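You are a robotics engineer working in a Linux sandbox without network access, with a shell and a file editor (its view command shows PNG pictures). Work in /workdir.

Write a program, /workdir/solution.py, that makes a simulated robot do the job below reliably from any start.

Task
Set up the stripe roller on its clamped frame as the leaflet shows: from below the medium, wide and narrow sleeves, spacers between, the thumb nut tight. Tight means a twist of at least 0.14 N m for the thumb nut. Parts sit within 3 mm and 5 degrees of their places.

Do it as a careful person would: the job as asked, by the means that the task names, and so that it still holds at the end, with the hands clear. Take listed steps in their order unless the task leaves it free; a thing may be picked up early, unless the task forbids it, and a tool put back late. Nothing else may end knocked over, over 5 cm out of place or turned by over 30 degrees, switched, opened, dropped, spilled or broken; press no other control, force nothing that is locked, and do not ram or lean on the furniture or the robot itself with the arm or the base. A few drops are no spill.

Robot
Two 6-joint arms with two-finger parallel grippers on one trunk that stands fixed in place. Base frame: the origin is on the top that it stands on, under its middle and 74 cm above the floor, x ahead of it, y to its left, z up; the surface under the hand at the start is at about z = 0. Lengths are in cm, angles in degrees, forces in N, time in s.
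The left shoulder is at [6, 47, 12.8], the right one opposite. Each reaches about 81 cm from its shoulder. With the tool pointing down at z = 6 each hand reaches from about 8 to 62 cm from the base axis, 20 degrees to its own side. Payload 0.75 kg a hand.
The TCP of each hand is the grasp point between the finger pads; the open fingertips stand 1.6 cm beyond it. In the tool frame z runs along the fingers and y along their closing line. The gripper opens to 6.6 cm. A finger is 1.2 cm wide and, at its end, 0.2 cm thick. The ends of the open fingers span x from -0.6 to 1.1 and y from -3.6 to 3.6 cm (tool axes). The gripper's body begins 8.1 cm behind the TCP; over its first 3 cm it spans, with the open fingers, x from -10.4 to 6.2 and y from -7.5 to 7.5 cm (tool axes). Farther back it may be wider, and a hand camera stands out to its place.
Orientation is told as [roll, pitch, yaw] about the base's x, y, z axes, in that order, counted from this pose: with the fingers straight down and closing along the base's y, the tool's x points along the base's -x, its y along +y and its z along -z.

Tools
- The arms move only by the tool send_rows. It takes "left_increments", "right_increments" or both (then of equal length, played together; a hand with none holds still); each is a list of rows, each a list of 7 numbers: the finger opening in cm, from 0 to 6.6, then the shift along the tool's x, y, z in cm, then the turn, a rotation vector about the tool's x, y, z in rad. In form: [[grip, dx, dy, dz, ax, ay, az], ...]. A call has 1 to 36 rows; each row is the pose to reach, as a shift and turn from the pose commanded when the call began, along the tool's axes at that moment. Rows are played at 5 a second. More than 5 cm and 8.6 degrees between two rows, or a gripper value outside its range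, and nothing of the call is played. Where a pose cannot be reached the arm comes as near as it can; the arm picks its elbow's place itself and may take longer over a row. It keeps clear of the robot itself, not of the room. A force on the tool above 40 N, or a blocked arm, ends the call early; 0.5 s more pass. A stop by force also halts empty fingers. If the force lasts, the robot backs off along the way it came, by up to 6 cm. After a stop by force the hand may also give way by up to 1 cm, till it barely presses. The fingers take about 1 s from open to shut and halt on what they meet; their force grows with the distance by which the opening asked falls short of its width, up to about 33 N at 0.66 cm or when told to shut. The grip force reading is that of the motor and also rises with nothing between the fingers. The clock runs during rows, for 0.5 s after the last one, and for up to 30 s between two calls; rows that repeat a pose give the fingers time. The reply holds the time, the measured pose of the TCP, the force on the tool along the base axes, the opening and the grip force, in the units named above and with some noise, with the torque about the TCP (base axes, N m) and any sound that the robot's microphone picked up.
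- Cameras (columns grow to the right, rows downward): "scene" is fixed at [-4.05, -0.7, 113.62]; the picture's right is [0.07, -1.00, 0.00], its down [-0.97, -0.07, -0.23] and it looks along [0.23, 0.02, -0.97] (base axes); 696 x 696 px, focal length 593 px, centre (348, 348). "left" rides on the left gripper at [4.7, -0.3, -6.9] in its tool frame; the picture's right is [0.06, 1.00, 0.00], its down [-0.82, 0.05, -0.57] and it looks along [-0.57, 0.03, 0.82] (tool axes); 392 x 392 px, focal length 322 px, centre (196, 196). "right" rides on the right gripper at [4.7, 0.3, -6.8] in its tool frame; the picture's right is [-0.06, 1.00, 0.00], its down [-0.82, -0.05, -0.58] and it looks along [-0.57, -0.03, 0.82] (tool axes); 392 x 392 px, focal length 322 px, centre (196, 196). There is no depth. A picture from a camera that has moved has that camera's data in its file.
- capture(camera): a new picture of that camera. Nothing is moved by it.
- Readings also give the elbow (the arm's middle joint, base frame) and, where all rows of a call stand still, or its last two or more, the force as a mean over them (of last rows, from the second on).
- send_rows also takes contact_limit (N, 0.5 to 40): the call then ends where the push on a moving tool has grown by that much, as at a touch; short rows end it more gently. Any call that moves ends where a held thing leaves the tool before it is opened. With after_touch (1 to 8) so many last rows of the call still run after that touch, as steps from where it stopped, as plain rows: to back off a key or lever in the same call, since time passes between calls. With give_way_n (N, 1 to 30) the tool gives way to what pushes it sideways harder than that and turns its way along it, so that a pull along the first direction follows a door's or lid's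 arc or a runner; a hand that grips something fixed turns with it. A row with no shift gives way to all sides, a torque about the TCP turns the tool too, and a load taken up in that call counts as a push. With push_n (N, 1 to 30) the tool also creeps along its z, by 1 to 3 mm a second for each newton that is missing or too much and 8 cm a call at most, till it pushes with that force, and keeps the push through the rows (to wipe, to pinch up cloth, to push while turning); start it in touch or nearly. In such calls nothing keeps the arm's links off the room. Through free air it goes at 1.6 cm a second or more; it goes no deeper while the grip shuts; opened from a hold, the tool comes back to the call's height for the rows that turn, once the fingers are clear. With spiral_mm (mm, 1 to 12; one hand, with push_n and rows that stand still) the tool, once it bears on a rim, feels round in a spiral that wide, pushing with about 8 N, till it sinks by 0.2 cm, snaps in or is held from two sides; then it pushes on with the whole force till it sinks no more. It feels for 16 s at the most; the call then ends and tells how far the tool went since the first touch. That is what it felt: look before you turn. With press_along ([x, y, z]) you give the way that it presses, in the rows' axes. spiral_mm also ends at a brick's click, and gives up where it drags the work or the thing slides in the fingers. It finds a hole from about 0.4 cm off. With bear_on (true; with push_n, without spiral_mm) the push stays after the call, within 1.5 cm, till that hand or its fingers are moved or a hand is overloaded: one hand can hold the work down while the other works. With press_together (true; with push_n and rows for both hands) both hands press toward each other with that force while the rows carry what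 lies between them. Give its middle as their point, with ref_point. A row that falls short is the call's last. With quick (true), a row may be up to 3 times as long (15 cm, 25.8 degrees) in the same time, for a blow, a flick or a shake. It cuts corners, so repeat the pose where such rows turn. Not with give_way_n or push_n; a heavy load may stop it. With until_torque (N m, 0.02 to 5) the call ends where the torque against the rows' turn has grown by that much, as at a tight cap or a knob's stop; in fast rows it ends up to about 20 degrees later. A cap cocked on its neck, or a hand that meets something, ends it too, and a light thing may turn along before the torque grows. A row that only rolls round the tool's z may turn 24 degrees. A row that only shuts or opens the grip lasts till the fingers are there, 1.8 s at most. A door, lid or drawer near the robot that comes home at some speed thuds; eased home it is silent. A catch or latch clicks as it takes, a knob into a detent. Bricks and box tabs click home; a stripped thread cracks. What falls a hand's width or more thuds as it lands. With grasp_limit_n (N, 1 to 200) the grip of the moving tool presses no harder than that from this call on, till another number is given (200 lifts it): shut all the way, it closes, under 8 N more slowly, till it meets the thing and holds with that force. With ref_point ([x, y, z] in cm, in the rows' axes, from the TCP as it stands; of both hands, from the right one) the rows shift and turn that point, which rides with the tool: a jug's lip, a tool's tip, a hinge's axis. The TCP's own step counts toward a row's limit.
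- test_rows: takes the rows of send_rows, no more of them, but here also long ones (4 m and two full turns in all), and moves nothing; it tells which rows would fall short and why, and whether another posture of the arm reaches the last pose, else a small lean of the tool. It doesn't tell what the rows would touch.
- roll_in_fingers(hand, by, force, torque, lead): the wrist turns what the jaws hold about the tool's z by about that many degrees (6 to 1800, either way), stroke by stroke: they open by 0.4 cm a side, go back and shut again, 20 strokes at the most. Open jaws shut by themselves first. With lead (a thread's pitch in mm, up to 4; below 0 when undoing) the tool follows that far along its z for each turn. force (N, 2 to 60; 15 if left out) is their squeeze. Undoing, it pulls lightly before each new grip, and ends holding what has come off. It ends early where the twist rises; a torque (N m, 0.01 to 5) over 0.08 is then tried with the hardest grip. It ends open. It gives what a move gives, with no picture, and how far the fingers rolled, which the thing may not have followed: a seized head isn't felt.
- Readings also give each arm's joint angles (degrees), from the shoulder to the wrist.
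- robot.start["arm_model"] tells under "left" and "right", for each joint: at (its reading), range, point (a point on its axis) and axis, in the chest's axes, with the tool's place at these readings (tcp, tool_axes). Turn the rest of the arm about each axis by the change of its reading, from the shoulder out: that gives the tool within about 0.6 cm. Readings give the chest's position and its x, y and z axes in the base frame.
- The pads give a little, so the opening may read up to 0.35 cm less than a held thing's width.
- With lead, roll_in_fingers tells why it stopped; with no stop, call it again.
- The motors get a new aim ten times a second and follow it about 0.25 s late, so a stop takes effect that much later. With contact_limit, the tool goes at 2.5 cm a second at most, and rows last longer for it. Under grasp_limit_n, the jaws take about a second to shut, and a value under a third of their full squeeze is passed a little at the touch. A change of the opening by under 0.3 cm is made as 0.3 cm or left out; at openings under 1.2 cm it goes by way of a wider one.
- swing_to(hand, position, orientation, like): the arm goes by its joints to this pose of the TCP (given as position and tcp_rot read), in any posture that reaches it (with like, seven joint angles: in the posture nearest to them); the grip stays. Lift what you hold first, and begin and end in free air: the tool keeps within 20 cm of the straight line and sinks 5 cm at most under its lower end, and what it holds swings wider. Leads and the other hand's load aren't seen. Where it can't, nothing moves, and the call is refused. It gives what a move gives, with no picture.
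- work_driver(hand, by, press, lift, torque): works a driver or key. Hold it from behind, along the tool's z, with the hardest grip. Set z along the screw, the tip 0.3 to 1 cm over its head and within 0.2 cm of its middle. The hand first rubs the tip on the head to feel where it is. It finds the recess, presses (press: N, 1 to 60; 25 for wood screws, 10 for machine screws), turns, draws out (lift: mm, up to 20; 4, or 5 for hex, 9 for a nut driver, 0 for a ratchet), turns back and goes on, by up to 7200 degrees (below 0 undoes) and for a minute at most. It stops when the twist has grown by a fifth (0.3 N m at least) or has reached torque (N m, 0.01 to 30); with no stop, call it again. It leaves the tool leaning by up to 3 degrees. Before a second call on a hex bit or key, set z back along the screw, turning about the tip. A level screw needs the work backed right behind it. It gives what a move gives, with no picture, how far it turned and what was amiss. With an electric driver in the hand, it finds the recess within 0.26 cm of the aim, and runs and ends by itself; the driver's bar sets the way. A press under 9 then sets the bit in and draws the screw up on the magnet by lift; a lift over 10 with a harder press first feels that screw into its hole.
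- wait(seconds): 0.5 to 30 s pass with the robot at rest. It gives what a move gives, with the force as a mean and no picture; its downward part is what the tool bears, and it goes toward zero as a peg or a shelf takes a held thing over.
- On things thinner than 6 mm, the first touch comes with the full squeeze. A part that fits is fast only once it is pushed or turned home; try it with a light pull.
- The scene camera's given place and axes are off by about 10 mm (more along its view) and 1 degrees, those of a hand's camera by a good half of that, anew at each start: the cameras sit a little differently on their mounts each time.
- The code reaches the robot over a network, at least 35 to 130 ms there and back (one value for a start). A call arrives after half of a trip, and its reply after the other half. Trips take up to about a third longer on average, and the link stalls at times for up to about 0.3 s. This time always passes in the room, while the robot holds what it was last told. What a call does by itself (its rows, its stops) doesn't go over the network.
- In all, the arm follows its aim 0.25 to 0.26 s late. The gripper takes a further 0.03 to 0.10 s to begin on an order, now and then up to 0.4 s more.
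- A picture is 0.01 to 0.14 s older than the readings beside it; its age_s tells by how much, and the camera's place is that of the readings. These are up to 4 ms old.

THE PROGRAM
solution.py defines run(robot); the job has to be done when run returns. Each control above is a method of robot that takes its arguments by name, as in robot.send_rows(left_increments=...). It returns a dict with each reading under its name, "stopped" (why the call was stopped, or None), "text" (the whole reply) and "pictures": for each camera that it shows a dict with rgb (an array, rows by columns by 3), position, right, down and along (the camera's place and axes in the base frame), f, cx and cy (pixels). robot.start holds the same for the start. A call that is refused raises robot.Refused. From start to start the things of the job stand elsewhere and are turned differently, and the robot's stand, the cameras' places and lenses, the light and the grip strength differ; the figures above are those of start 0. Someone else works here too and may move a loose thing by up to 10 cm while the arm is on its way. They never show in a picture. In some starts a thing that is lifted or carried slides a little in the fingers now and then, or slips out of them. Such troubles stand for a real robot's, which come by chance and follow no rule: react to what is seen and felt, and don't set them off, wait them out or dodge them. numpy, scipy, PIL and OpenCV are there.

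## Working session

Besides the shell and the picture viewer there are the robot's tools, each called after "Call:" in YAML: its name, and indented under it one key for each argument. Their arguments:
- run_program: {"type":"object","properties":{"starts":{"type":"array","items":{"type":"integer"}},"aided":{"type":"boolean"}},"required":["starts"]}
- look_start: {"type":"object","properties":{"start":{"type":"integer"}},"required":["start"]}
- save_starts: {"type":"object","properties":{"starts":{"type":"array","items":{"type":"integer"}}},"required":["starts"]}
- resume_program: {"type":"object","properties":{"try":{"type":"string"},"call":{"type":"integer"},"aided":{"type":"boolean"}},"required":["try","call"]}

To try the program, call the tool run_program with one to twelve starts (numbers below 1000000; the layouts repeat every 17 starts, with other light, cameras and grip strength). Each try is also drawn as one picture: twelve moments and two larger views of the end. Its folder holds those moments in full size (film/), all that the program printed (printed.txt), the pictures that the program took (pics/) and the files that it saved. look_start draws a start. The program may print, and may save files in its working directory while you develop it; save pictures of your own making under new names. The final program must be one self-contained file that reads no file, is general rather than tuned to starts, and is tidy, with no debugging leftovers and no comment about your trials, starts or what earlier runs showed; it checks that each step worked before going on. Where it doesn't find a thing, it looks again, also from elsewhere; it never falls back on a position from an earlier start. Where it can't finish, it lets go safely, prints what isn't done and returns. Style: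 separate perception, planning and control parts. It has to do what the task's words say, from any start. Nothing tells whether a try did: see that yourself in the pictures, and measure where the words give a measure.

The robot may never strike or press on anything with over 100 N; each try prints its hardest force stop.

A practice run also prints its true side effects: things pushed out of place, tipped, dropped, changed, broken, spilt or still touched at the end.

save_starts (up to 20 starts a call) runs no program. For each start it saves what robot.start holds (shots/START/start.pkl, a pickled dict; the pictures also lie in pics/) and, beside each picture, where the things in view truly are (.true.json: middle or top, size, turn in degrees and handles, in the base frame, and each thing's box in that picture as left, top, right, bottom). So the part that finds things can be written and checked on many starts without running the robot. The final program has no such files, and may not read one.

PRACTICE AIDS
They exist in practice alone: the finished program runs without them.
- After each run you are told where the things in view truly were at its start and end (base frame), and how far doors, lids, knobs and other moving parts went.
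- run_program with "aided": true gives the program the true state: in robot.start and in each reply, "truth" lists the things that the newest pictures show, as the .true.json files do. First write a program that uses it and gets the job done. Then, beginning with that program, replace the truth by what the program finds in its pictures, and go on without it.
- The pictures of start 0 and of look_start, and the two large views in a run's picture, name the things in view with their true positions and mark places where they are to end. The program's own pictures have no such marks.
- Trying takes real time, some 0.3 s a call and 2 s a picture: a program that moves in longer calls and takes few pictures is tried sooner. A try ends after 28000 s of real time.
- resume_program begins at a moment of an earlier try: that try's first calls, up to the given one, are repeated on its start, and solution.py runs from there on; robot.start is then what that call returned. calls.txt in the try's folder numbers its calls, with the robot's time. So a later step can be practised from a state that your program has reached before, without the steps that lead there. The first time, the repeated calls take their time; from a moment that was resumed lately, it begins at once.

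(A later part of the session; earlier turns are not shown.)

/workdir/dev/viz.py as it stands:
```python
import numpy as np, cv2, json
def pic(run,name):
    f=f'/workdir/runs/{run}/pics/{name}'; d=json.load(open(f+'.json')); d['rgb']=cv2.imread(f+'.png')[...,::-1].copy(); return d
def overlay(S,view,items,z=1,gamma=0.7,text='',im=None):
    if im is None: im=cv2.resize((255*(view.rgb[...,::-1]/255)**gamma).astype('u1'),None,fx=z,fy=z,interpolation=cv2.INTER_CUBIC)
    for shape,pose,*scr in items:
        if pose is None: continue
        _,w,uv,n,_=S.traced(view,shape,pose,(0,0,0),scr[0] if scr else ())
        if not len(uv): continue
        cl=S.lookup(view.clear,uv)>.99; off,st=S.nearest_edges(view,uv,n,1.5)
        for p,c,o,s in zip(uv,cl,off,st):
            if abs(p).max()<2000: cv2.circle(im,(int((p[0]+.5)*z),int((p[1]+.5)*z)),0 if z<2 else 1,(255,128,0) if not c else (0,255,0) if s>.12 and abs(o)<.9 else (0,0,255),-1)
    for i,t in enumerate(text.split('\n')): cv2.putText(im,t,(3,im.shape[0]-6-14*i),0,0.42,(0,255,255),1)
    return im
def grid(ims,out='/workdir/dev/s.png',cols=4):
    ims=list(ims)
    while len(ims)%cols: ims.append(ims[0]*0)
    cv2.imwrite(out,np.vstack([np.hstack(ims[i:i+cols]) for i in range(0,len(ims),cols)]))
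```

```bash
cd /workdir/dev; cat dbg.py; cat build.py; cat resume.py; cat lg; cat ed.py
```

```text
# ---------------------------------------------------------------- development hooks
import sys as _sys, time as _time, pickle as _pickle, os as _os, traceback as _tb
_sys.path.insert(0, '/workdir/dev')
import viz as _viz
_log = open('log.txt', 'w'); _print = print; _brief = []
def print(*a, **k):
    _print(*a, file=_log, flush=True, **k)
    if str(a[0]).startswith(('Trying', 'Giving', 'Not done', 'Done', 'CRASH', 'END', '   SOUND', '>')): _print('[%d]' % _D['calls'], *a)
np.set_printoptions(precision=2, suppress=True, linewidth=200)
class _S: traced = staticmethod(traced); lookup = staticmethod(lookup); nearest_edges = staticmethod(nearest_edges)
_D = dict(n=0, pic=0, truth=None, moves=[], ims={}, t0=_time.time(), fits=[], calls=0, raw={})
_os.makedirs('fit', exist_ok=True)
def _wrap(owner, name):
    def deco(f):
        old = owner[name] if isinstance(owner, dict) else getattr(owner, name)
        new = lambda *a, **k: f(old, *a, **k)
        owner.__setitem__(name, new) if isinstance(owner, dict) else setattr(owner, name, new)
    return deco
@_wrap(Link, 'picture')
def _(old, self, camera):
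    rep = self.robot.capture(camera=camera); _D['calls'] += 1; _D['pic'] = _D['calls']; _D['cam'] = camera; _D['truth'] = rep.get('truth')
    q = rep['pictures'][camera]; _D['raw']['%03d_%s' % (_D['pic'], camera)] = dict(q, rgb=cv2.imencode('.png', np.asarray(q['rgb']))[1])
    return q
@_wrap(Link, 'call')
def _(old, self, name, **k):
    r = old(self, name, **k); _D['calls'] += 1; _D['truth'] = r.get('truth')
    if r.get('sound') or 'sound' in r['text'] or 'heard' in r['text']: print('   SOUND[%d]' % _D['calls'], [l for l in r['text'].split('\n') if 'sound' in l or 'heard' in l])
    if r['stopped'] or name != 'send_rows' or 'push_n' in k or 'short' in r['text']: print('   [%d] %s stopped=%s | %s' % (_D['calls'], name, r['stopped'], [l[:200] for l in r['text'].split('\n') if 'short' in l]))
    return r
@_wrap(globals(), 'fit_shape')
def _(old, view, shape, guess, screens=(), **k):
    t = _time.time(); f = old(view, shape, guess, screens, **k)
    if view.rgb.shape[0] > 500 or k.get('budget', 9999) < 2000: return f
    who = _sys._getframe(2).f_code.co_name; key = '%03d_%s' % (_D['pic'], _D.get('cam'))
    txt = '%s %s' % (who, 'None' if not f else 's%.2f c%.2f v%.2f' % (f.support, f.colour, f.seen))
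    print('     fit', key, txt, '' if not f else 'd %s tilt %s' % (f.pivot - guess.pose.place(guess.pivot), f.pose.axis[:2] / DEG), '%.1fs' % (_time.time() - t))
    n = _D['ims'].get(key, (None, 0)); im = _viz.overlay(_S, view, [(shape, f.pose if f else guess.pose, screens)], text='\n' * n[1] + key + ' ' + txt, im=n[0])
    _D['ims'] = {key: (im, n[1] + 1)}; cv2.imwrite('fit/%s.jpg' % key, im)
    _D['fits'].append(dict(key=key, f=view.f, who=who, cam=(view.pose.p, view.pose.R), clear=np.packbits(view.clear > .5), shape=shape.__dict__, screens=[(s.__dict__, p.p, p.R) for s, p in screens],
                           guess=(guess.pose.p, guess.pose.R, guess.shift, guess.tilt, guess.spin, guess.pivot), fit=f and (f.pose.p, f.pose.R, f.support, f.colour)))
    return f
@_wrap(Arm, 'follow')
def _(old, self, way, *a, **k):
    L = self.linkage; rec = dict(side=self.side, n=len(way), prev=L.angles(way[-2]) - self.offsets if len(way) > 1 else L.angles(self.read), q0=L.angles(self.read), a0=L.angles(self.aim), t0=self.sag, goal=L.angles(way[-1]) - self.offsets, load=bool(self.load))
    r = old(self, way, *a, **k); rec.update(q1=L.angles(self.read), a1=L.angles(self.aim), t1=self.sag, stopped=r, call=_D['calls']); _D['moves'].append(rec)
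    print('     mv[%d] %s n%d %s err %s %s lead %s F %s w %.2f' % (_D['calls'], self.side[0], len(way), _sys._getframe(3).f_code.co_name, self.miss(way[-1]), np.round(turn_vector(self.tool.R @ way[-1].R.T) / DEG, 1), self.aim.p - self.read.p, self.reading('force'), self.width))
    return r
@_wrap(Arm, 'settle')
def _(old, self, goal, *a, **k):
    c = _D['calls']; r = old(self, goal, *a, **k); print('     st[%d] %s calls %d miss %s askew %.1f bend %.0f' % (_D['calls'], self.side[0], _D['calls'] - c, self.miss(goal), np.linalg.norm(turn_vector(goal.R @ self.tool.R.T)) / DEG, self.linkage.angles(self.read)[2] / DEG)); return r
@_wrap(Arm, 'learn')
def _(old, self, fit, height, *a):
    r = old(self, fit, height, *a); print('     learn', self.side, self.offsets / DEG, 'left tilt', r.axis[:2] / DEG, 'pos', r.p); return r
@_wrap(Arm, 'find_mount')
def _(old, self):
    m = self.mount; r = old(self); print('   mount', self.side, r, self.mount.p - m.p, turn_vector(self.mount.R @ m.R.T) / DEG); return r
@_wrap(Arm, 'set_grip')
def _(old, self, opening, **k):
    old(self, opening, **k); print('   grip[%d]' % _D['calls'], self.side, opening, '->', self.width, self.reading('finger_force'))
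@_wrap(Arm, 'spin')
def _(old, self, to, *a, **k):
    r = old(self, to, *a, **k); print('   spin[%d] %.0f twist %.2f w %.2f' % (_D['calls'], self.spin_angle / DEG, self.twist, self.width), self.reading('force'), _truth('nut', 'yaw')); return r
for _n in ('plan_part', 'plan_relay'):
    @_wrap(globals(), _n)
    def _(old, *a, **k):
        r = old(*a, **k); print('PLAN', a[2].name, r); return r
@_wrap(Job, 'height_on_roller')
def _(old, self, arm, part):
    r = old(self, arm, part); print('SEAT', part.name, r, _truth(part.name)); return r
@_wrap(globals(), 'fused')
def _(old, offsets):
    r = old(offsets); sc = np.array([1, 1, 1, 1 / DEG, 1 / DEG])
    print('   OFFSET', r[0][:5] * sc, '%.2f' % r[1], '<-', *[o[:5] * sc for o, _ in offsets])
    return r
def _truth(name, what='tilt'):
    T = _D['truth'] or []; T = T['things'] if isinstance(T, dict) else T
    return [(t['centre'], t.get(what)) for t in T if all(w in t['name'] for w in name.split())]
@_wrap(Job, 'measure')
def _(old, self, arm, height, *a):
    r = old(self, arm, height, *a); print('   measured at', round(height, 2), 'truth', _truth(arm.load[0].name), 'grip', arm.load[1].place(arm.load[0].grip_height * UP), arm.load[1].axis / DEG); return r
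for _n in [n for n in ('survey', 'pick', 'put_on', 'get_ready', 'put_down', 'screw_on', 'clear_hands', 'search') if hasattr(Job, n)]:
    def _mk(n):
        @_wrap(Job, n)
        def _(old, self, *a, **k):
            print('== %s call %d sim %.0f real %.0f' % (n, _D['calls'], self.link.readings['time_s'], _time.time() - _D['t0']))
            r = old(self, *a, **k)
            if n == 'survey': print('   room', self.room.frame and self.room.frame.p, {p.name.split()[0]: q.p[:2].round(1).tolist() for p, q in self.room.loose.items()})
            return r
    _mk(_n)
class _P(_pickle.Pickler):
    def persistent_id(self, o):
        if isinstance(o, Part): return ('part', o.name)
        if isinstance(o, Link): return ('link', 0)
        if isinstance(o, type) and o.__name__ in globals() and globals()[o.__name__] is o and o.__module__ == Job.__module__: return ('cls', o.__name__)
def _U(f, link):
    class U(_pickle.Unpickler):
        def persistent_load(self, k): return link if k[0] == 'link' else globals()[k[1]] if k[0] == 'cls' else [p for p in LEAFLET_ORDER if p.name == k[1]][0]
    return U(f).load()
def _save(job):
    _os.makedirs('state', exist_ok=True)
    _P(open('state/%03d.pkl' % _D['calls'], 'wb')).dump(job.__dict__)
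for _n in [n for n in ('survey', 'put_on', 'screw_on') if hasattr(Job, n)]:
    @_wrap(Job, _n)
    def _(old, self, *a, **k):
        _save(self); return old(self, *a, **k)
@_wrap(globals(), 'run')
def _(old, robot):
    if robot.start['time_s'] < 0.5: return old(robot)
    g = {}; exec(open('/workdir/dev/resume.py').read(), globals(), g)
    job = object.__new__(Job); job.__dict__.update(_U(open(g['STATE'], 'rb'), Link(robot))); _D['calls'] = int(g['STATE'][-7:-4])
    g['go'](job)
@_wrap(globals(), 'run')
def _(old, robot):
    try: old(robot)
    except Exception: print('CRASH', _tb.format_exc())
    finally:
        _pickle.dump(dict(moves=_D['moves'], fits=_D['fits'], raw=_D['raw']), open('dbg.pkl', 'wb')); print('END calls', _D['calls'], 'real %.0f' % (_time.time() - _D['t0']))
import glob,sys
src=''.join(open(f).read() for f in sorted(glob.glob('/workdir/dev/src/*.py'))).rstrip()+'\n'
open('/workdir/dev/sol.py','w').write(src)
if len(sys.argv)>1:
    extra=''.join(open('/workdir/dev/'+f).read() for f in sys.argv[1:] if f!='final')
    open('/workdir/solution.py','w').write(src+extra)
STATE='/workdir/runs/018_start1/state/253.pkl'
def go(job):
    arm=job.arms['right']; R=job.link.robot; L=arm.linkage; w=job.arms['left']
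    for a in (arm,w): a.sag=np.zeros(6); a.aim=a.read
    job.park(); rng=np.random.default_rng(0); out=[]
    def test(tools):
        rows=[[6.0,*map(float,(arm.aim.inverse()@t).p),*map(float,turn_vector((arm.aim.inverse()@t).R))] for t in tools]
        return R.test_rows(right_increments=rows)['text']
    far={'a':balls(np.array([[99,99,99.]]))}
    def sample(kind,n,draw,obst,lo,hi):
        k=0
        while k<n:
            t=draw()
            if L.ease(t)<0.3 or not lo<Space(L,obst).gap(t)<hi: continue
            swing,away,rise=L.wrist(t); mid=L.with_wrist(swing,max(away-3,30) if kind!='arm' else 25,22 if kind!='arm' else 32,t.R)
            out.append((kind,t.p,t.R,test([mid,t]),(w.read.p,w.read.R))); k+=1
    def foot():
        p=L.shoulder*[1,1,0]+rng.uniform(13,26)*heading(rng.uniform(-0.3,1.8))
        return grasp(GREEN,p+rng.choice([0,0,7])*UP,L.bearing(p)+rng.uniform(-2,2),rng.uniform(0,42)*DEG)
    def trunk():
        p=rng.uniform(7,18)*heading(rng.uniform(-1.5,0.8))
        return grasp(GREEN,p+rng.choice([0,0,7])*UP,L.bearing(p)+rng.uniform(-2,2),rng.uniform(0,42)*DEG)
    sample('foot',160,foot,far,0.5,5)
    sample('trunk',120,trunk,{'t':job.room.obstacles()['trunk']},0,5)
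    job.travel(w,grasp(GREEN,job.room.frame.place(22*UP),-1.1,28*DEG))
    def watch():
        p=job.room.frame.place(rng.uniform(18,24)*UP)
        return aimed(arm.mount,p,L.bearing(p)+rng.uniform(-0.9,0.9),rng.uniform(10,50)*DEG,rng.uniform(12,22))
    sample('arm',100,watch,{'o':arm_balls(w.linkage,w.read,OPEN)},0,5)
    _pickle.dump(out,open('self.pkl','wb'))
#!/bin/bash
awk -v a=$2 -v b=$3 'match($0,/(mv|st|grip|spin|   )\[[0-9]+\]|fit [0-9]+/){s=substr($0,RSTART,RLENGTH); gsub(/[^0-9]/,"",s); n=s+0} n>=a&&n<=b' /workdir/runs/$1*/log.txt | sed 's/  */ /g' | cut -c1-${4:-170}
def sub(f,a,b,n=1):
    import glob
    f=glob.glob('/workdir/dev/src/%s*'%f)[0] if f[0].isdigit() else f
    s=open(f).read(); assert s.count(a)>=1,(f,a); assert n==0 or s.count(a)==n,(f,a,s.count(a)); open(f,'w').write(s.replace(a,b))
def between(f,a,b,new):
    import glob
    f=glob.glob('/workdir/dev/src/%s*'%f)[0]; s=open(f).read(); i=s.index(a); j=s.index(b,i+1) if b else len(s); open(f,'w').write(s[:i]+new+s[j:])
```

```bash
cd /workdir/dev; python3 build.py dbg.py; tail -3 ../solution.py; ls ../runs | tail -8
```

```text
    except Exception: print('CRASH', _tb.format_exc())
    finally:
        _pickle.dump(dict(moves=_D['moves'], fits=_D['fits'], raw=_D['raw']), open('dbg.pkl', 'wb')); print('END calls', _D['calls'], 'real %.0f' % (_time.time() - _D['t0']))
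021_start7
022_start6
023_start10
023_start11
023_start6
023_start7
023_start8
023_start9
```

Call:
run_program:
  starts: [7,9,12,13,14,15]
  aided: true

```text
start 7: the program ran to its end; ended at 794 s after 520 calls; force stops 0; side effects: none; picture: runs/024_start7/film.png
truly, at the start (base frame, cm): grey end cap middle [11.8, -14.8, 1.1], turned 8.0 degrees; orange end cap middle [47.7, -13.0, 1.1], turned 51.0 degrees; core tube middle [10.9, -31.6, 6.0], turned 26.0 degrees; medium roller sleeve middle [26.9, 18.8, 1.3], turned 160.0 degrees; blue spacer middle [21.1, -28.7, 1.2], turned -125.0 degrees; wide roller sleeve middle [31.1, 8.0, 2.1], turned -59.0 degrees; green spacer middle [22.1, -45.9, 0.7], turned 128.0 degrees; narrow roller sleeve middle [27.6, 32.4, 0.7], turned -43.0 degrees; thumb nut middle [39.1, 5.2, 0.8], turned -95.0 degrees; red tester pot middle [27.5, 65.0, 1.5], turned -85.0 degrees; blue tester pot middle [17.5, 66.0, 1.5], turned -110.0 degrees
truly, at the end (base frame, cm): orange end cap middle [35.5, -7.0, 17.0], turned 65.0 degrees; medium roller sleeve middle [35.5, -7.0, 6.3], turned -166.0 degrees; blue spacer middle [35.4, -7.1, 8.8], turned 176.0 degrees; wide roller sleeve middle [35.4, -7.1, 12.1], turned -61.0 degrees; green spacer middle [35.5, -7.1, 14.9], turned -50.0 degrees; narrow roller sleeve middle [35.5, -7.0, 16.3], turned -9.0 degrees; thumb nut middle [35.5, -7.0, 18.9], turned -149.0 degrees; red tester pot middle [27.5, 65.0, 1.5], turned -85.0 degrees; leaflet middle [57.1, 16.6, 13.3], turned -81.0 degrees; blue tester pot middle [17.5, 66.0, 1.5], turned -110.0 degrees
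[19] Trying again: the grey end cap is not where it was
[520] Done.
[520] END calls 520 real 688

start 9: the program ran to its end; ended at 728 s after 488 calls; force stops 0; side effects: none; picture: runs/024_start9/film.png
truly, at the start (base frame, cm): grey end cap middle [24.0, 12.7, 1.1], turned -98.0 degrees; orange end cap middle [12.9, -24.7, 1.1], turned 115.0 degrees; core tube middle [19.1, -14.2, 6.0], turned 56.0 degrees; medium roller sleeve middle [24.1, 22.4, 1.3], turned -115.0 degrees; blue spacer middle [24.3, -27.6, 1.2], turned -40.0 degrees; wide roller sleeve middle [40.6, 17.2, 2.1], turned 32.0 degrees; green spacer middle [36.4, -39.7, 0.7], turned 108.0 degrees; narrow roller sleeve middle [20.4, 31.5, 0.7], turned -156.0 degrees; thumb nut middle [39.1, 5.0, 0.8], turned -78.0 degrees; leaflet middle [60.0, 20.5, 13.3], turned -86.0 degrees; blue tester pot middle [17.5, 71.0, 1.5], turned -110.0 degrees
truly, at the end (base frame, cm): orange end cap middle [35.5, -2.0, 17.0], turned 31.0 degrees; medium roller sleeve middle [35.4, -2.0, 6.3], turned -89.0 degrees; blue spacer middle [35.5, -2.0, 8.8], turned -71.0 degrees; wide roller sleeve middle [35.5, -2.0, 12.1], turned 31.0 degrees; green spacer middle [35.4, -2.0, 14.9], turned -170.0 degrees; narrow roller sleeve middle [35.4, -1.9, 16.3], turned -98.0 degrees; thumb nut middle [35.5, -2.0, 18.9], turned -129.0 degrees; leaflet middle [60.0, 20.5, 13.3], turned -86.0 degrees; blue tester pot middle [17.5, 71.0, 1.5], turned -110.0 degrees
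[488] Done.
[488] END calls 488 real 691

start 12: the program ran to its end; ended at 769 s after 521 calls; force stops 0; side effects: none; picture: runs/024_start12/film.png
truly, at the start (base frame, cm): grey end cap middle [24.7, 8.7, 1.1], turned 84.0 degrees; orange end cap middle [37.1, -26.2, 1.1], turned 109.0 degrees; core tube middle [47.3, -27.4, 6.0], turned -135.0 degrees; medium roller sleeve middle [15.4, 19.5, 1.3], turned 0.0 degrees; blue spacer middle [23.5, -19.7, 1.2], turned -31.0 degrees; wide roller sleeve middle [38.0, 24.0, 2.1], turned -67.0 degrees; green spacer middle [19.5, -35.9, 0.7], turned -104.0 degrees; narrow roller sleeve middle [22.8, 32.9, 0.7], turned -128.0 degrees; thumb nut middle [31.3, 8.1, 0.8], turned -101.0 degrees; leaflet middle [54.6, 16.8, 13.3], turned -88.0 degrees; right window middle [76.2, 55.3, 53.7], turned to 0.0 degrees (shut 0.0, open 40.0)
truly, at the end (base frame, cm): orange end cap middle [30.5, -2.0, 17.0], turned 78.0 degrees; medium roller sleeve middle [30.5, -1.9, 6.3], turned 49.0 degrees; blue spacer middle [30.5, -1.9, 8.8], turned -12.0 degrees; wide roller sleeve middle [30.5, -1.9, 12.1], turned -61.0 degrees; green spacer middle [30.5, -1.9, 14.9], turned 30.0 degrees; narrow roller sleeve middle [30.5, -1.9, 16.3], turned -80.0 degrees; thumb nut middle [30.5, -2.0, 18.9], turned -112.0 degrees; red tester pot middle [22.5, 70.0, 1.5], turned -85.0 degrees; leaflet middle [54.6, 16.8, 13.3], turned -88.0 degrees
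truly, parts that move: right window turns from 0 (shut) to 40 (open) degrees: 0 at the start, 0 to 0 on the way, 0 at the end
[184] Trying again: the blue spacer is not where it was
[521] Done.
[521] END calls 521 real 749

start 13: the program ran to its end; ended at 135 s after 88 calls; force stops 0; side effects: none; picture: runs/024_start13/film.png
truly, at the start (base frame, cm): grey end cap middle [20.5, -3.8, 1.1], turned -1.0 degrees; orange end cap middle [43.7, -15.4, 1.1], turned -66.0 degrees; core tube middle [6.9, -25.2, 6.0], turned 167.0 degrees; medium roller sleeve middle [21.8, 17.2, 1.3], turned 88.0 degrees; blue spacer middle [25.4, -22.4, 1.2], turned -130.0 degrees; wide roller sleeve middle [42.6, 16.0, 2.1], turned -123.0 degrees; green spacer middle [39.3, -39.4, 0.7], turned -109.0 degrees; narrow roller sleeve middle [27.1, 32.0, 0.7], turned 166.0 degrees; thumb nut middle [27.0, -6.2, 0.8], turned -117.0 degrees; red tester pot middle [27.5, 65.0, 1.5], turned -85.0 degrees; blue tester pot middle [17.5, 66.0, 1.5], turned -110.0 degrees
truly, at the end (base frame, cm): grey end cap middle [35.5, -7.0, 5.3], turned 41.0 degrees; orange end cap middle [43.7, -15.4, 1.1], turned -66.0 degrees; core tube middle [6.9, -25.2, 6.0], turned 167.0 degrees; medium roller sleeve middle [21.8, 17.2, 1.3], turned 88.0 degrees; blue spacer middle [25.4, -22.4, 1.2], turned -130.0 degrees; wide roller sleeve middle [42.6, 16.0, 2.1], turned -123.0 degrees; green spacer middle [39.3, -39.4, 0.7], turned -109.0 degrees; narrow roller sleeve middle [27.1, 32.0, 0.7], turned 166.0 degrees; thumb nut middle [27.0, -6.2, 0.8], turned -117.0 degrees; red tester pot middle [27.5, 65.0, 1.5], turned -85.0 degrees; blue tester pot middle [17.5, 66.0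, 1.5], turned -110.0 degrees; leaflet middle [60.7, 13.8, 13.3], turned -87.0 degrees
[62] Trying again: the grey end cap is not on its seat
[71] Trying again: the grey end cap is not where it was
[78] Trying again: the grey end cap is not where it was
[85] Giving up: the grey end cap is not where it was
[88] Not done: the grey end cap and what follows it
[88] END calls 88 real 123

start 14: the program ran to its end; ended at 776 s after 546 calls; force stops 0; side effects: none; picture: runs/024_start14/film.png
truly, at the start (base frame, cm): grey end cap middle [21.3, -0.3, 1.1], turned 28.0 degrees; orange end cap middle [31.0, -31.5, 1.1], turned -139.0 degrees; core tube middle [42.2, -21.7, 6.0], turned 97.0 degrees; medium roller sleeve middle [19.7, 17.9, 1.3], turned -28.0 degrees; blue spacer middle [17.4, -15.7, 1.2], turned -129.0 degrees; wide roller sleeve middle [32.8, 17.2, 2.1], turned -109.0 degrees; green spacer middle [17.3, -25.8, 0.7], turned 160.0 degrees; narrow roller sleeve middle [23.0, 27.2, 0.7], turned 2.0 degrees; thumb nut middle [34.8, 8.5, 0.8], turned -127.0 degrees; red tester pot middle [22.5, 65.0, 1.5], turned -85.0 degrees; right window middle [76.2, 50.3, 53.7], turned to 0.0 degrees (shut 0.0, open 40.0)
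truly, at the end (base frame, cm): grey end cap middle [30.5, -7.0, 5.3], turned 5.0 degrees; orange end cap middle [30.5, -7.0, 17.0], turned -162.0 degrees; medium roller sleeve middle [30.4, -6.9, 6.3], turned 2.0 degrees; blue spacer middle [30.4, -6.9, 8.8], turned -113.0 degrees; wide roller sleeve middle [30.4, -6.9, 12.1], turned -94.0 degrees; green spacer middle [30.5, -6.9, 14.9], turned 108.0 degrees; narrow roller sleeve middle [30.4, -6.9, 16.3], turned -54.0 degrees; thumb nut middle [30.5, -7.0, 18.9], turned -167.0 degrees; red tester pot middle [22.5, 65.0, 1.5], turned -85.0 degrees; blue tester pot middle [12.5, 66.0, 1.5], turned -110.0 degrees
truly, parts that move: right window turns from 0 (shut) to 40 (open) degrees: 0 at the start, 0 to 0 on the way, 0 at the end
[546] Done.
[546] END calls 546 real 736

start 15: the program ran to its end; ended at 781 s after 525 calls; force stops 0; side effects: none; picture: runs/024_start15/film.png
truly, at the start (base frame, cm): grey end cap middle [11.8, 6.6, 1.1], turned 174.0 degrees; orange end cap middle [8.5, -8.7, 1.1], turned -54.0 degrees; core tube middle [46.0, -28.5, 6.0], turned -37.0 degrees; medium roller sleeve middle [10.5, 16.0, 1.3], turned -61.0 degrees; blue spacer middle [11.3, -22.5, 1.2], turned 58.0 degrees; wide roller sleeve middle [30.3, 17.2, 2.1], turned -159.0 degrees; green spacer middle [22.5, -33.9, 0.7], turned 121.0 degrees; narrow roller sleeve middle [30.3, 26.4, 0.7], turned 117.0 degrees; thumb nut middle [37.1, -4.0, 0.8], turned -85.0 degrees; leaflet middle [47.2, 21.2, 13.3], turned -91.0 degrees; right window middle [71.2, 50.3, 53.7], turned to 0.0 degrees (shut 0.0, open 40.0)
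truly, at the end (base frame, cm): orange end cap middle [25.5, -7.0, 17.0], turned -99.0 degrees; medium roller sleeve middle [25.5, -6.9, 6.3], turned -81.0 degrees; blue spacer middle [25.5, -6.9, 8.8], turned 73.0 degrees; wide roller sleeve middle [25.6, -6.9, 12.1], turned -158.0 degrees; green spacer middle [25.6, -7.0, 14.9], turned 80.0 degrees; narrow roller sleeve middle [25.5, -6.9, 16.3], turned 46.0 degrees; thumb nut middle [25.5, -7.0, 18.9], turned -88.0 degrees; leaflet middle [47.2, 21.2, 13.3], turned -91.0 degrees; red tester pot middle [17.5, 65.0, 1.5], turned -85.0 degrees; right window middle [71.2, 50.3, 53.7], turned to 0.0 degrees (shut 0.0, open 40.0)
truly, parts that move: right window turns from 0 (shut) to 40 (open) degrees: 0 at the start, 0 to 0 on the way, 0 at the end
[216] Trying again: the left arm was stopped: stopped in row 5 (left hand): the held thing left the tool; the commanded pose is now the measured one
[525] Done.
[525] END calls 525 real 712
```

```bash
cd /workdir/dev; ./lg 024_start13 40 64 190
```

```text
 fit 040_right offset_by_watcher s0.82 c1.00 v0.35 d [-0.06 -0.07 -0.33] tilt [-1.01 -1.26] 0.1s
 fit 040_right offset_by_watcher s0.75 c0.94 v0.69 d [-0.68 -1.18 0.66] tilt [-0.07 -0.83] 0.1s
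 learn right [-0.01 0.79 -0.8 0.56 1.16 1.55] left tilt [-0.94 -1.17] pos [36.36 -5.56 -0.62]
 OFFSET [-0.08 0.03 0.26 -0.28 -0.53] 0.03 <- [-0.21 0.2 0.75 -1.77 -1.41] [ 0.69 1.02 -0.43 0.43 -0.94]
 OFFSET [-0.08 0.03 0.26 -0.28 -0.53] 0.03 <- [-0.21 0.2 0.75 -1.77 -1.41] [ 0.69 1.02 -0.43 0.43 -0.94]
 measured at 19.9 truth [([35.6, -7.0, 19.8], 1)] grip [ 0.28 -0.02 1.68] [-33.31 -0.31 -46.61]
 st[40] l calls 0 miss [ 0.08 -0.03 -0.26] askew 0.6 bend 46
 fit 041_left sight_load s0.60 c0.95 v0.75 d [-0. 0.01 0. ] tilt [ 1.13 -1.57] 0.1s
 fit 041_left sight_load s0.60 c0.95 v0.75 d [-0. 0.01 0. ] tilt [ 1.12 -1.6 ] 0.3s
 fit 041_left offset_by_holder s0.89 c0.85 v0.28 d [-0.14 0.18 0.56] tilt [-0.43 0.32] 0.1s
 fit 042_right offset_by_watcher s0.84 c1.00 v0.32 d [-0.04 -0.06 0.22] tilt [-0.58 -0.74] 0.1s
 fit 042_right offset_by_watcher s0.79 c0.96 v0.71 d [-0.75 -0.96 0.46] tilt [ 0.05 -0.71] 0.1s
 learn right [-0.01 0.89 -0.9 0.57 1.45 1.54] left tilt [-0.53 -0.68] pos [36.16 -5.83 -0.33]
 OFFSET [-0.08 0.01 -0.35 -0.34 -0.53] 0.03 <- [-0.22 0.2 0.16 -1.89 -1.56] [ 0.67 0.97 -0.86 0.03 -0.63]
 OFFSET [-0.08 0.01 -0.35 -0.34 -0.53] 0.03 <- [-0.22 0.2 0.16 -1.89 -1.56] [ 0.67 0.97 -0.86 0.03 -0.63]
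 measured at 19.25 truth [([35.6, -7.0, 19.8], 1)] grip [ 0.28 -0.02 1.67] [-33.42 -0.26 -46.54]
 mv[43] l n1 settle err [ 0.02 -0.01 -0.03] [-0.1 -0.1 -0.2] lead [-0.46 0.04 1.69] F [ 1.5 -3.2 1.8] w 2.21
 st[43] l calls 1 miss [ 0.02 -0.01 -0.03] askew 0.6 bend 47
 mv[44] l n1 lower err [ 0. 0.03 -0.28] [0.2 0. 0. ] lead [-0.48 0.05 1.89] F [ 2.5 -3.6 1. ] w 2.21
 mv[45] l n1 lower err [-0.02 0.08 -0.18] [ 0.1 -0. -0.1] lead [-0.5 0.04 1.85] F [ 3. -5.2 1.8] w 2.21
 mv[46] l n1 lower err [-0.05 0.09 -0.26] [ 0.1 -0. -0.1] lead [-0.38 -0.15 0.63] F [ 1.1 -0.6 -0.1] w 2.21
 mv[47] l n1 lower err [-0. -0.01 0.29] [-0. -0.1 -0. ] lead [-0.23 -0.33 0.95] F [-1.8 2.5 -1.4] w 2.21
 fit 048_left sight_load s0.59 c0.93 v0.75 d [ 0.01 -0.01 -0.01] tilt [ 0.95 -1.07] 0.1s
 fit 048_left sight_load s0.59 c0.93 v0.75 d [ 0.01 -0.02 -0.01] tilt [ 0.93 -0.98] 0.3s
 fit 048_left offset_by_holder s0.91 c0.76 v0.26 d [ 0.05 -0.06 0.71] tilt [ 0.45 -0.74] 0.1s
 fit 049_right offset_by_watcher s0.88 c0.50 v0.30 d [0.18 0.21 0.49] tilt [0.75 0.83] 0.1s
 fit 049_right offset_by_watcher s0.80 c0.94 v0.76 d [-0.94 -1.18 0.18] tilt [ 0.33 -1.29] 0.1s
 learn right [-0.01 0.86 -0.87 0.56 1.24 1.52] left tilt [0.65 0.73] pos [35.99 -6.03 0.18]
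 OFFSET [-0.01 0.04 0.4 -0.95 -0.58] 0.03 <- [ 0.04 -0.03 0.43 -0.33 -0.5 ] [ 0.93 1.22 -0.46 -2.11 0.42]
 OFFSET [-0.01 0.04 0.4 -0.95 -0.58] 0.03 <- [ 0.04 -0.03 0.43 -0.33 -0.5 ] [ 0.93 1.22 -0.46 -2.11 0.42]
 measured at 18.15 truth [([35.5, -7.1, 18.7], 1)] grip [ 0.27 -0.02 1.69] [-33.14 -0.06 -46.74]
 mv[50] l n2 lower err [-0.05 0.04 -0.24] [ 0.1 0.1 -0.2] lead [-0.33 -0.07 0.61] F [ 2.2 -3.3 1.9] w 2.17
 mv[51] l n2 lower err [-0.08 0.05 -0.05] [-0. 0.1 -0.2] lead [-0.3 -0.09 0.42] F [ 1.9 -1.6 0.5] w 2.17
 mv[52] l n3 lower err [-0.03 0.09 0.21] [-0.1 -0.2 -0.3] lead [-0.35 -0.15 0.17] F [-0.2 -1. 0.6] w 2.17
 mv[53] l n3 lower err [-0.09 0.07 0.17] [ 0. -0.2 -0.3] lead [-0.29 -0.13 0.21] F [ 1.3 -0.9 -0.1] w 2.17
 mv[54] l n3 lower err [-0.09 0.09 0.2 ] [-0.2 -0.2 -0.1] lead [-0.24 -0.13 0.19] F [ 1.5 -1.5 0.8] w 2.17
 mv[55] l n3 lower err [-0.08 0.09 0.28] [-0.4 -0.2 -0. ] lead [-0.21 -0.12 0.1 ] F [-0.2 -0.9 0.1] w 2.17
 mv[56] l n3 lower err [-0.09 0.11 0.15] [ 0. -0.1 0. ] lead [-0.18 -0.11 0.24] F [1.1 0. 0.7] w 2.17
 mv[57] l n3 lower err [-0.12 0.11 0.24] [-0.1 -0.2 -0.3] lead [-0.1 -0.1 0.16] F [ 0.4 -1. 1.4] w 2.17
 mv[58] l n3 lower err [-0.06 0.07 0.23] [-0.1 -0.4 -0.1] lead [-0.11 -0.05 0.17] F [ 0.4 -0.6 0.8] w 2.17
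 grip[59] left 3.5 -> 3.48 0.1
 mv[60] l n6 let_go err [0.17 0.21 0.09] [-0.1 -0.2 0.2] lead [-0.01 0.12 1.46] F [ 2. -2.8 -1.5] w 3.48
 mv[61] l n5 check_seat err [0.52 0.21 0.29] [-0.1 -0.5 0.7] lead [-0.18 0.02 1.14] F [ 2.7 -1.5 -0.9] w 3.48
 fit 062_left height_on_roller s0.69 c0.66 v0.93 d [ 0.15 -0.48 -0.46] tilt [ 0.37 -3.36] 0.1s
 fit 062_left height_on_roller s0.83 c1.00 v0.99 d [-0.16 0.55 0.09] tilt [-0.33 0.65] 0.0s
 learn left [-0.02 -0.41 -0.11 2.4 -1.23 3.23] left tilt [ 0.3 -2.51] pos [37.01 -6.52 -0.17]
SEAT grey end cap 0.5579206476859513 [([35.5, -7.0, 5.3], 0)]
Trying again: the grey end cap is not on its seat
== clear_hands call 62 sim 87 real 88
 grip[63] left 4.98 -> 4.98 0.1
 mv[64] l n5 clear_hands err [-0.29 -0.15 0.09] [-0.2 -0.1 -0.3] lead [0.02 0.17 0.98] F [ 2.8 -1.3 0.6] w 4.98
```

```bash
cd /workdir/dev; cat fs.py; ./lg 024_start15 205 240 190
```

```text
import sys,glob,os,cv2,numpy as np
if os.path.exists('/workdir/dev/s.png'): os.remove('/workdir/dev/s.png')
run=glob.glob('/workdir/runs/%s*'%sys.argv[1])[0]; ims=[]
have={int(os.path.basename(f).split('_')[0]):f for f in glob.glob(run+'/fit/*.jpg')}
for n in sys.argv[2:]:
    n=int(n); k=sorted(have)[n] if n<0 else min(have,key=lambda h:abs(h-n))
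    ims.append(cv2.resize(cv2.imread(have[k]),(392,392),interpolation=cv2.INTER_AREA))
cols=min(len(ims),4 if len(ims)!=6 else 3)
while len(ims)%cols: ims.append(ims[0]*0)
cv2.imwrite('/workdir/dev/s.png',np.vstack([np.hstack(ims[i:i+cols]) for i in range(0,len(ims),cols)]))
 mv[206] l n16 travel err [ 0.25 0.29 -0.33] [1.1 0.6 0.2] lead [-0.39 -0.36 0.07] F [-1.2 1.6 0.4] w 6.58
 fit 207_left sight_part s0.92 c0.92 v1.00 d [ 0.73 -0.29 0.38] tilt [-0.41 0.31] 0.2s
 learn left [ 0.28 -0.28 -0.22 0.44 -1.62 0.85] left tilt [-0.19 0.12] pos [31.13 17.51 0.24]
 mv[208] l n7 settle err [ 0.29 -0.32 0.49] [-0.7 -0.9 0.2] lead [-0.05 -0.48 0.24] F [-1. 1.3 0.3] w 6.58
 mv[209] l n1 settle err [ 0.2 -0.07 0.26] [ 0.1 0.1 -0. ] lead [-0.29 0.13 0.27] F [ 1.9 -0.9 -0.5] w 6.58
 st[209] l calls 2 miss [ 0.2 -0.07 0.26] askew 1.0 bend 118
 fit 210_left sight_part s0.93 c0.92 v0.96 d [-0. -0.06 -0.14] tilt [-0.01 -0.06] 0.1s
 learn left [ 0.28 -0.3 -0.2 0.42 -1.64 0.86] left tilt [ 0.01 -0.06] pos [31.12 17.46 0.09]
 mv[211] l n4 settle err [-0.05 0.11 -0.04] [ 0.1 -0.5 -0.1] lead [ 0.04 -0.54 0.15] F [-1.6 0.5 -0.1] w 6.58
 st[211] l calls 1 miss [-0.05 0.11 -0.04] askew 0.5 bend 117
 fit 212_left sight_part s0.92 c0.95 v0.96 d [-0.03 -0.02 -0.08] tilt [ 0.18 -0.04] 0.3s
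 learn left [ 0.28 -0.3 -0.21 0.42 -1.67 0.94] left tilt [ 0.11 -0.04] pos [31.1 17.44 0.01]
 grip[213] left 0.0 -> 5.49 31.3
 mv[214] l n4 pick err [-0.07 -0.11 0.1 ] [-0.3 0.2 -0.2] lead [ 0.18 -0.52 0.89] F [ 0. 0.3 -1. ] w 5.49
 fit 215_left sight_load s0.88 c0.95 v0.78 d [-0.02 0.05 0. ] tilt [0.25 0.28] 0.1s
== put_on call 215 sim 330 real 309
 [216] send_rows stopped=stopped in row 5 (left hand): the held thing left the tool; the commanded pose is now the measured one | []
 mv[216] l n24 travel err [ 4.33 24.08 -11.06] [ -0.5 0.2 -12.1] lead [0. 0. 0.] F [ 0. 0.1 -0.8] w 0.46
Trying again: the left arm was stopped: stopped in row 5 (left hand): the held thing left the tool; the commanded pose is now the measured one
== clear_hands call 216 sim 331 real 311
 grip[217] left 1.96 -> 1.99 0.0
 mv[218] l n5 clear_hands err [-0.03 -0.14 0.2 ] [-1.2 0.3 0.1] lead [ 0.2 -0.03 0.74] F [ 0. 0.2 -1.3] w 1.99
 grip[219] right 5.67 -> 5.67 0.0
 mv[220] l n17 travel err [ 0.03 0.05 -0.37] [-0.7 0.8 -0.1] lead [0.26 0.08 0.39] F [-2. 0.2 -1.6] w 1.99
== survey call 220 sim 339 real 315
 room [26.31 -6.71 0. ] {'narrow': [30.4, 26.9], 'orange': [9.3, -8.8], 'green': [24.0, -33.7], 'thumb': [38.0, -3.4], 'wide': [30.5, 17.3]}
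PLAN wide sleeve Plan(side='right', tilt=0.6108652381980153, pick_azimuth=np.float64(1.0327199952955681), put_azimuth=np.float64(1.1212046307361048), place=None)
== pick call 221 sim 339 real 316
 mv[222] r n32 travel err [-0.7 0.12 -0.76] [-1.2 -0.6 1.1] lead [ 0.58 -0.13 0.33] F [ 0.5 -0.5 1.2] w 6.57
 fit 223_right sight_part s0.95 c0.95 v1.00 d [ 0.32 -0.22 0.35] tilt [-0.95 -0.87] 0.1s
 learn right [ 0.27 -0.41 0.06 -1.22 -2.05 2.76] left tilt [-0.56 -0.52] pos [30.68 16.96 0.08]
 mv[224] r n6 settle err [0.58 0.08 0.05] [-0.1 -0. -0.9] lead [0.67 0.05 1.14] F [-1.6 -3.5 -0.1] w 6.57
 mv[225] r n1 settle err [ 0. -0.13 -0.78] [-0.6 0.2 0.4] lead [-0.14 0.09 2.47] F [ 1.7 5.6 -0.4] w 6.57
 mv[226] r n1 settle err [0.04 0.18 0.31] [ 0.4 -0.2 -0.3] lead [-0.04 0.33 3.02] F [ 0. -1.2 -0.4] w 6.57
 st[226] r calls 3 miss [0.04 0.18 0.31] askew 0.9 bend 46
 fit 227_right sight_part s0.88 c0.97 v1.00 d [ 0.04 -0.03 -0.16] tilt [-0.35 -0.41] 0.1s
 learn right [ 0.29 -0.34 0.11 -1.19 -1.88 2.84] left tilt [-0.24 -0.3 ] pos [30.66 16.86 -0.08]
 mv[228] r n4 settle err [ 0.06 -0.03 0.42] [0.2 0. 0.2] lead [0.48 0.14 1.25] F [-1.7 -5.2 0.4] w 6.57
 mv[229] r n1 settle err [ 0.03 -0.3 -0.72] [-0.9 0.2 -0.1] lead [-0.25 0.18 1.11] F [-0.7 -3. -0.7] w 6.57
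 mv[230] r n1 settle err [-0.09 0.16 0.14] [ 0.5 -0.4 0.2] lead [-0.06 0.34 1.18] F [-1.6 -5.4 0.7] w 6.57
 st[231] r calls 4 miss [-0.09 0.1 0.09] askew 1.1 bend 38
 fit 232_right sight_part s0.93 c0.99 v0.99 d [-0.04 0.01 -0.02] tilt [-0.18 -0.11] 0.1s
 learn right [ 0.3 -0.29 0.14 -1.16 -1.82 2.89] left tilt [-0.13 -0.09] pos [30.6 16.85 -0.07]
 grip[233] right 0.0 -> 5.42 31.0
 mv[234] r n4 pick err [-0.05 -0.12 -0.71] [-0.6 0.4 -0.3] lead [0.05 0.45 3.34] F [-0.5 -1.8 -2. ] w 5.42
 fit 235_right sight_load s0.91 c0.99 v0.78 d [-0.09 0.03 -0.04] tilt [0.3 0.64] 0.1s
== put_on call 235 sim 358 real 330
 mv[236] r n21 travel err [-0.7 -0.15 0.44] [ 0.8 -0.2 0.1] lead [ 0.46 -0.57 0.98] F [0. 2. 1.1] w 5.42
 mv[237] l n26 travel err [-0.49 -0.13 0.29] [-0.1 -1.1 -0.3] lead [-0.11 -0.46 0.3 ] F [-0.6 2.5 0.2] w 1.99
 fit 238_left sight_frame s0.63 c0.92 v0.61 d [-0.33 0.33 -0.07] tilt [ 0.24 -0.85] 0.3s
 learn left [ 0.25 -0.29 -0.26 0.66 -1.88 0.39] left tilt [ 0.29 -0.4 ] pos [26.26 -6.73 0.07]
 mv[239] r n3 settle err [-0.2 0.03 -0.1 ] [-0.1 -0.2 0.7] lead [ 0.62 -0.26 0.15] F [-0.5 1.1 1.2] w 5.42
 st[239] r calls 1 miss [-0.2 0.03 -0.1 ] askew 1.1 bend 91
 fit 240_right sight_load s0.86 c0.96 v0.78 d [-0. 0. 0.] tilt [-0.43 -0.88] 0.3s
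 fit 240_right offset_by_holder s0.66 c0.21 v0.22 d [ 0.61 -0.37 -0.23] tilt [0.9 1.42] 0.2s
 fit 240_right fit_target s0.65 c0.16 v0.27 d [-0.02 0.03 0.01] tilt [0.94 2.44] 0.1s
```

```bash
cd /workdir/dev; python3 fs.py 024_start13 40 49 62 71; grep -h SEAT ../runs/024*/log.txt ../runs/023*/log.txt | awk '{for(i=1;i<=NF;i++) if ($i ~ /^-?[0-9]+\.[0-9]{4}/) printf "%s %.2f; ", $2, $i}'; nproc
```

```text
grey 0.28; core -0.17; medium 0.11; blue 0.05; wide -0.00; green -0.02; narrow 0.03; orange 0.00; thumb 0.12; grey 0.56; grey 0.29; core -0.11; medium 0.12; blue 0.13; wide 0.10; green -0.02; narrow -0.04; orange -0.00; thumb 0.13; grey 0.27; core -0.22; medium 0.19; blue 0.13; wide -0.04; green 0.03; narrow 0.01; orange 0.01; thumb 0.07; grey 0.25; core -0.25; medium 0.11; blue 0.03; wide 0.05; green 0.05; narrow 0.01; orange -0.01; thumb 0.05; grey 0.29; core -0.11; medium 0.12; blue 0.03; wide -0.00; green 0.02; narrow 0.02; orange 0.02; thumb 0.08; grey 0.27; core -0.18; medium 0.16; blue 0.01; wide 0.08; green 0.01; narrow 0.03; orange 0.02; thumb 0.05; grey 0.21; core -0.16; medium 0.09; blue 0.01; wide -0.05; green 0.03; narrow -0.04; orange 0.04; thumb 0.09; grey 0.28; core -0.19; medium 0.11; blue 0.00; wide -0.01; green 0.00; narrow 0.04; orange -0.04; thumb 0.09; grey 0.28; core -0.25; medium -0.09; blue 0.01; wide -0.03; grey 0.29; core -0.04; medium 0.11; blue 0.01; wide -0.05; green -0.01; narrow -0.03; orange 0.01; thumb 0.11; grey 0.31; core -0.27; medium 0.11; blue 0.05; wide -0.00; green -0.00; narrow 0.02; orange 0.01; 2
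```

View /workdir/dev/s.png

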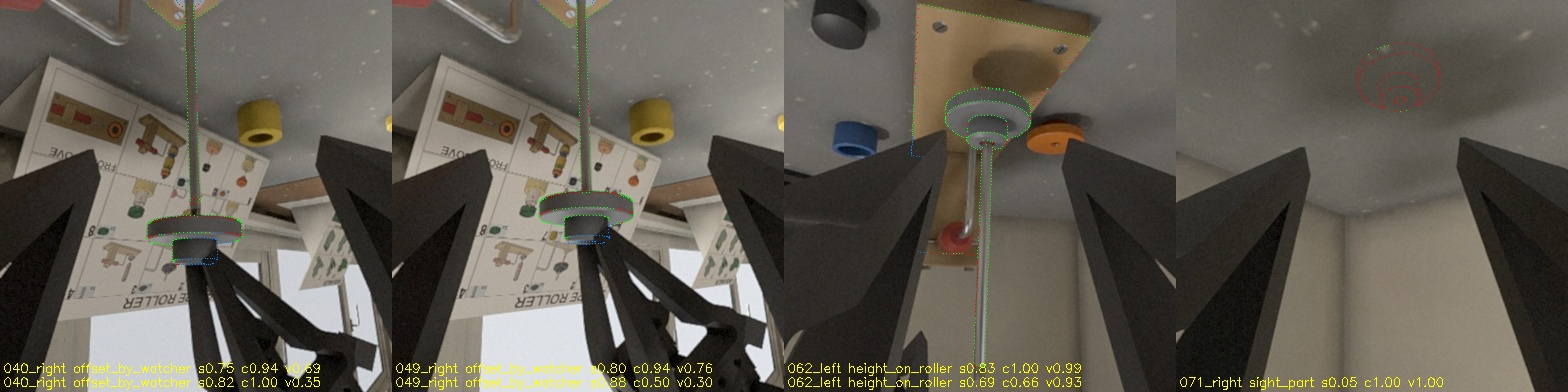

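```bash
cd /workdir/runs; grep -l "left the tool" */log.txt; for f in $(grep -l "left the tool" */log.txt); do echo $f; grep -B4 -A1 -m1 "left the tool" $f | cut -c1-170; grep -A30 -m1 "left the tool" $f | grep -E "room|PLAN" | cut -c1-200; done; grep -E "room|PLAN|Trying" 024_start13/log.txt | cut -c1-250
```

```text
021_start2/log.txt
021_start6/log.txt
024_start15/log.txt
021_start2/log.txt
     mv[329] l n4 pick err [0.14 0.05 0.13] [ 0.2 -0.6 -0.2] lead [0.24 0.16 0.59] F [-0.1  0.5 -1.6] w 5.40
     fit 330_left sight_load s0.87 c0.97 v0.89 d [ 0.05 -0.02 -0.09] tilt [-0.39 -0.26] 0.2s
== put_on call 330 sim 464 real 313
   SOUND[331] ['heard: thud']
   [331] send_rows stopped=stopped in row 18 (left hand): the held thing left the tool; the commanded pose is now the measured one | []
     mv[331] l n26 travel err [-0.99 15.51 -3.66] [ 1.8 -0.1  3.7] lead [0. 0. 0.] F [-0.9  1.2 -1. ] w 1.19
   room [35.34 -1.77  0.  ] {'orange': [47.2, -13.3], 'thumb': [27.5, 2.1], 'narrow': [36.4, 18.5]}
PLAN narrow sleeve Plan(side='left', tilt=0.3490658503988659, pick_azimuth=np.float64(-0.7519865506374948), put_azimuth=np.float64(-1.0291097132217237), place=None)
021_start6/log.txt
     mv[427] r n1 settle err [-0.09 -0.06 -1.17] [-1.5  0.8 -0. ] lead [ 0.35  0.02 -0.01] F [-3.  -3.7 -2.2] w 4.64
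     mv[428] r n2 settle err [ 0.03 -0.12  0.04] [-0.5  0.3 -0.1] lead [ 0.17 -0.13  0.78] F [-1.5 -1.  -0.9] w 4.64
     fit 429_right regrip_nut s0.83 c0.90 v1.00 d [-0.02  0.1  -0.06] tilt [-0.04  0.48] 0.1s
   grip[430] right 0.0 -> 2.67 12.5
   [431] send_rows stopped=stopped in row 5 (right hand): the held thing left the tool; the commanded pose is now the measured one | []
   spin[431] -102 twist -0.00 w 0.00 [-0.6 -0.8  0.5] [([35.5, -2.0, 19.4], 94.0)]
024_start15/log.txt
   grip[213] left 0.0 -> 5.49 31.3
     mv[214] l n4 pick err [-0.07 -0.11  0.1 ] [-0.3  0.2 -0.2] lead [ 0.18 -0.52  0.89] F [ 0.   0.3 -1. ] w 5.49
     fit 215_left sight_load s0.88 c0.95 v0.78 d [-0.02  0.05  0.  ] tilt [0.25 0.28] 0.1s
== put_on call 215 sim 330 real 309
   [216] send_rows stopped=stopped in row 5 (left hand): the held thing left the tool; the commanded pose is now the measured one | []
     mv[216] l n24 travel err [  4.33  24.08 -11.06] [ -0.5   0.2 -12.1] lead [0. 0. 0.] F [ 0.   0.1 -0.8] w 0.46
   room [26.31 -6.71  0.  ] {'narrow': [30.4, 26.9], 'orange': [9.3, -8.8], 'green': [24.0, -33.7], 'thumb': [38.0, -3.4], 'wide': [30.5, 17.3]}
PLAN wide sleeve Plan(side='right', tilt=0.6108652381980153, pick_azimuth=np.float64(1.0327199952955681), put_azimuth=np.float64(1.1212046307361048), place=None)
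   room [36.82 -6.16 -0.33] {'medium': [23.1, 18.0], 'wide': [43.9, 16.8], 'narrow': [28.5, 32.7], 'orange': [45.0, -14.6], 'blue': [26.6, -21.6], 'green': [40.4, -38.5], 'core': [8.1, -24.4], 'thumb': [28.3, -5.4], 'grey': [21.8, -2.8]}
   room [36.83 -6.16 -0.34] {'medium': [23.1, 17.9], 'wide': [43.9, 16.8], 'narrow': [28.5, 32.8], 'orange': [45.0, -14.6], 'blue': [26.6, -21.6], 'green': [40.4, -38.5], 'core': [8.2, -24.4], 'thumb': [28.3, -5.4], 'grey': [21.7, -3.0]}
   room [35.75 -6.45  0.  ] {'medium': [22.1, 17.8], 'wide': [42.9, 16.6], 'narrow': [27.5, 32.6], 'orange': [44.0, -14.8], 'blue': [25.6, -21.9], 'green': [39.4, -38.9], 'core': [7.1, -24.7], 'thumb': [27.3, -5.6], 'grey': [20.7, -3.2]}
PLAN grey end cap Plan(side='left', tilt=0.6108652381980153, pick_azimuth=np.float64(-1.8103866054687634), put_azimuth=np.float64(-1.055368621166623), place=None)
Trying again: the grey end cap is not on its seat
   room [35.75 -6.45  0.  ] {'medium': [22.1, 17.8], 'wide': [42.9, 16.6], 'narrow': [27.5, 32.6], 'orange': [44.0, -14.8], 'blue': [25.6, -21.9], 'green': [39.4, -38.9], 'core': [7.1, -24.7], 'thumb': [27.3, -5.6], 'grey': [53.4, -48.7]}
PLAN grey end cap Plan(side='right', tilt=0.6108652381980153, pick_azimuth=np.float64(-0.5603349352798987), put_azimuth=np.float64(0.24030010344485886), place=None)
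Trying again: the grey end cap is not where it was
   room [35.75 -6.45  0.  ] {'medium': [22.1, 17.8], 'wide': [42.9, 16.6], 'narrow': [27.5, 32.6], 'orange': [44.0, -14.8], 'blue': [25.6, -21.9], 'green': [39.4, -38.9], 'core': [7.1, -24.7], 'thumb': [27.3, -5.6], 'grey': [53.3, -48.9]}
PLAN grey end cap Plan(side='right', tilt=0.4886921905584123, pick_azimuth=np.float64(0.30921799728401506), put_azimuth=np.float64(0.24030010344485886), place=None)
Trying again: the grey end cap is not where it was
   room [35.75 -6.45  0.  ] {'medium': [22.1, 17.8], 'wide': [42.9, 16.6], 'narrow': [27.5, 32.6], 'orange': [44.0, -14.8], 'blue': [25.6, -21.9], 'green': [39.4, -38.9], 'core': [7.1, -24.7], 'thumb': [27.3, -5.6], 'grey': [53.1, -48.7]}
PLAN grey end cap Plan(side='right', tilt=0.7330382858376184, pick_azimuth=np.float64(-1.0823437272934686), put_azimuth=np.float64(0.24030010344485886), place=None)
```

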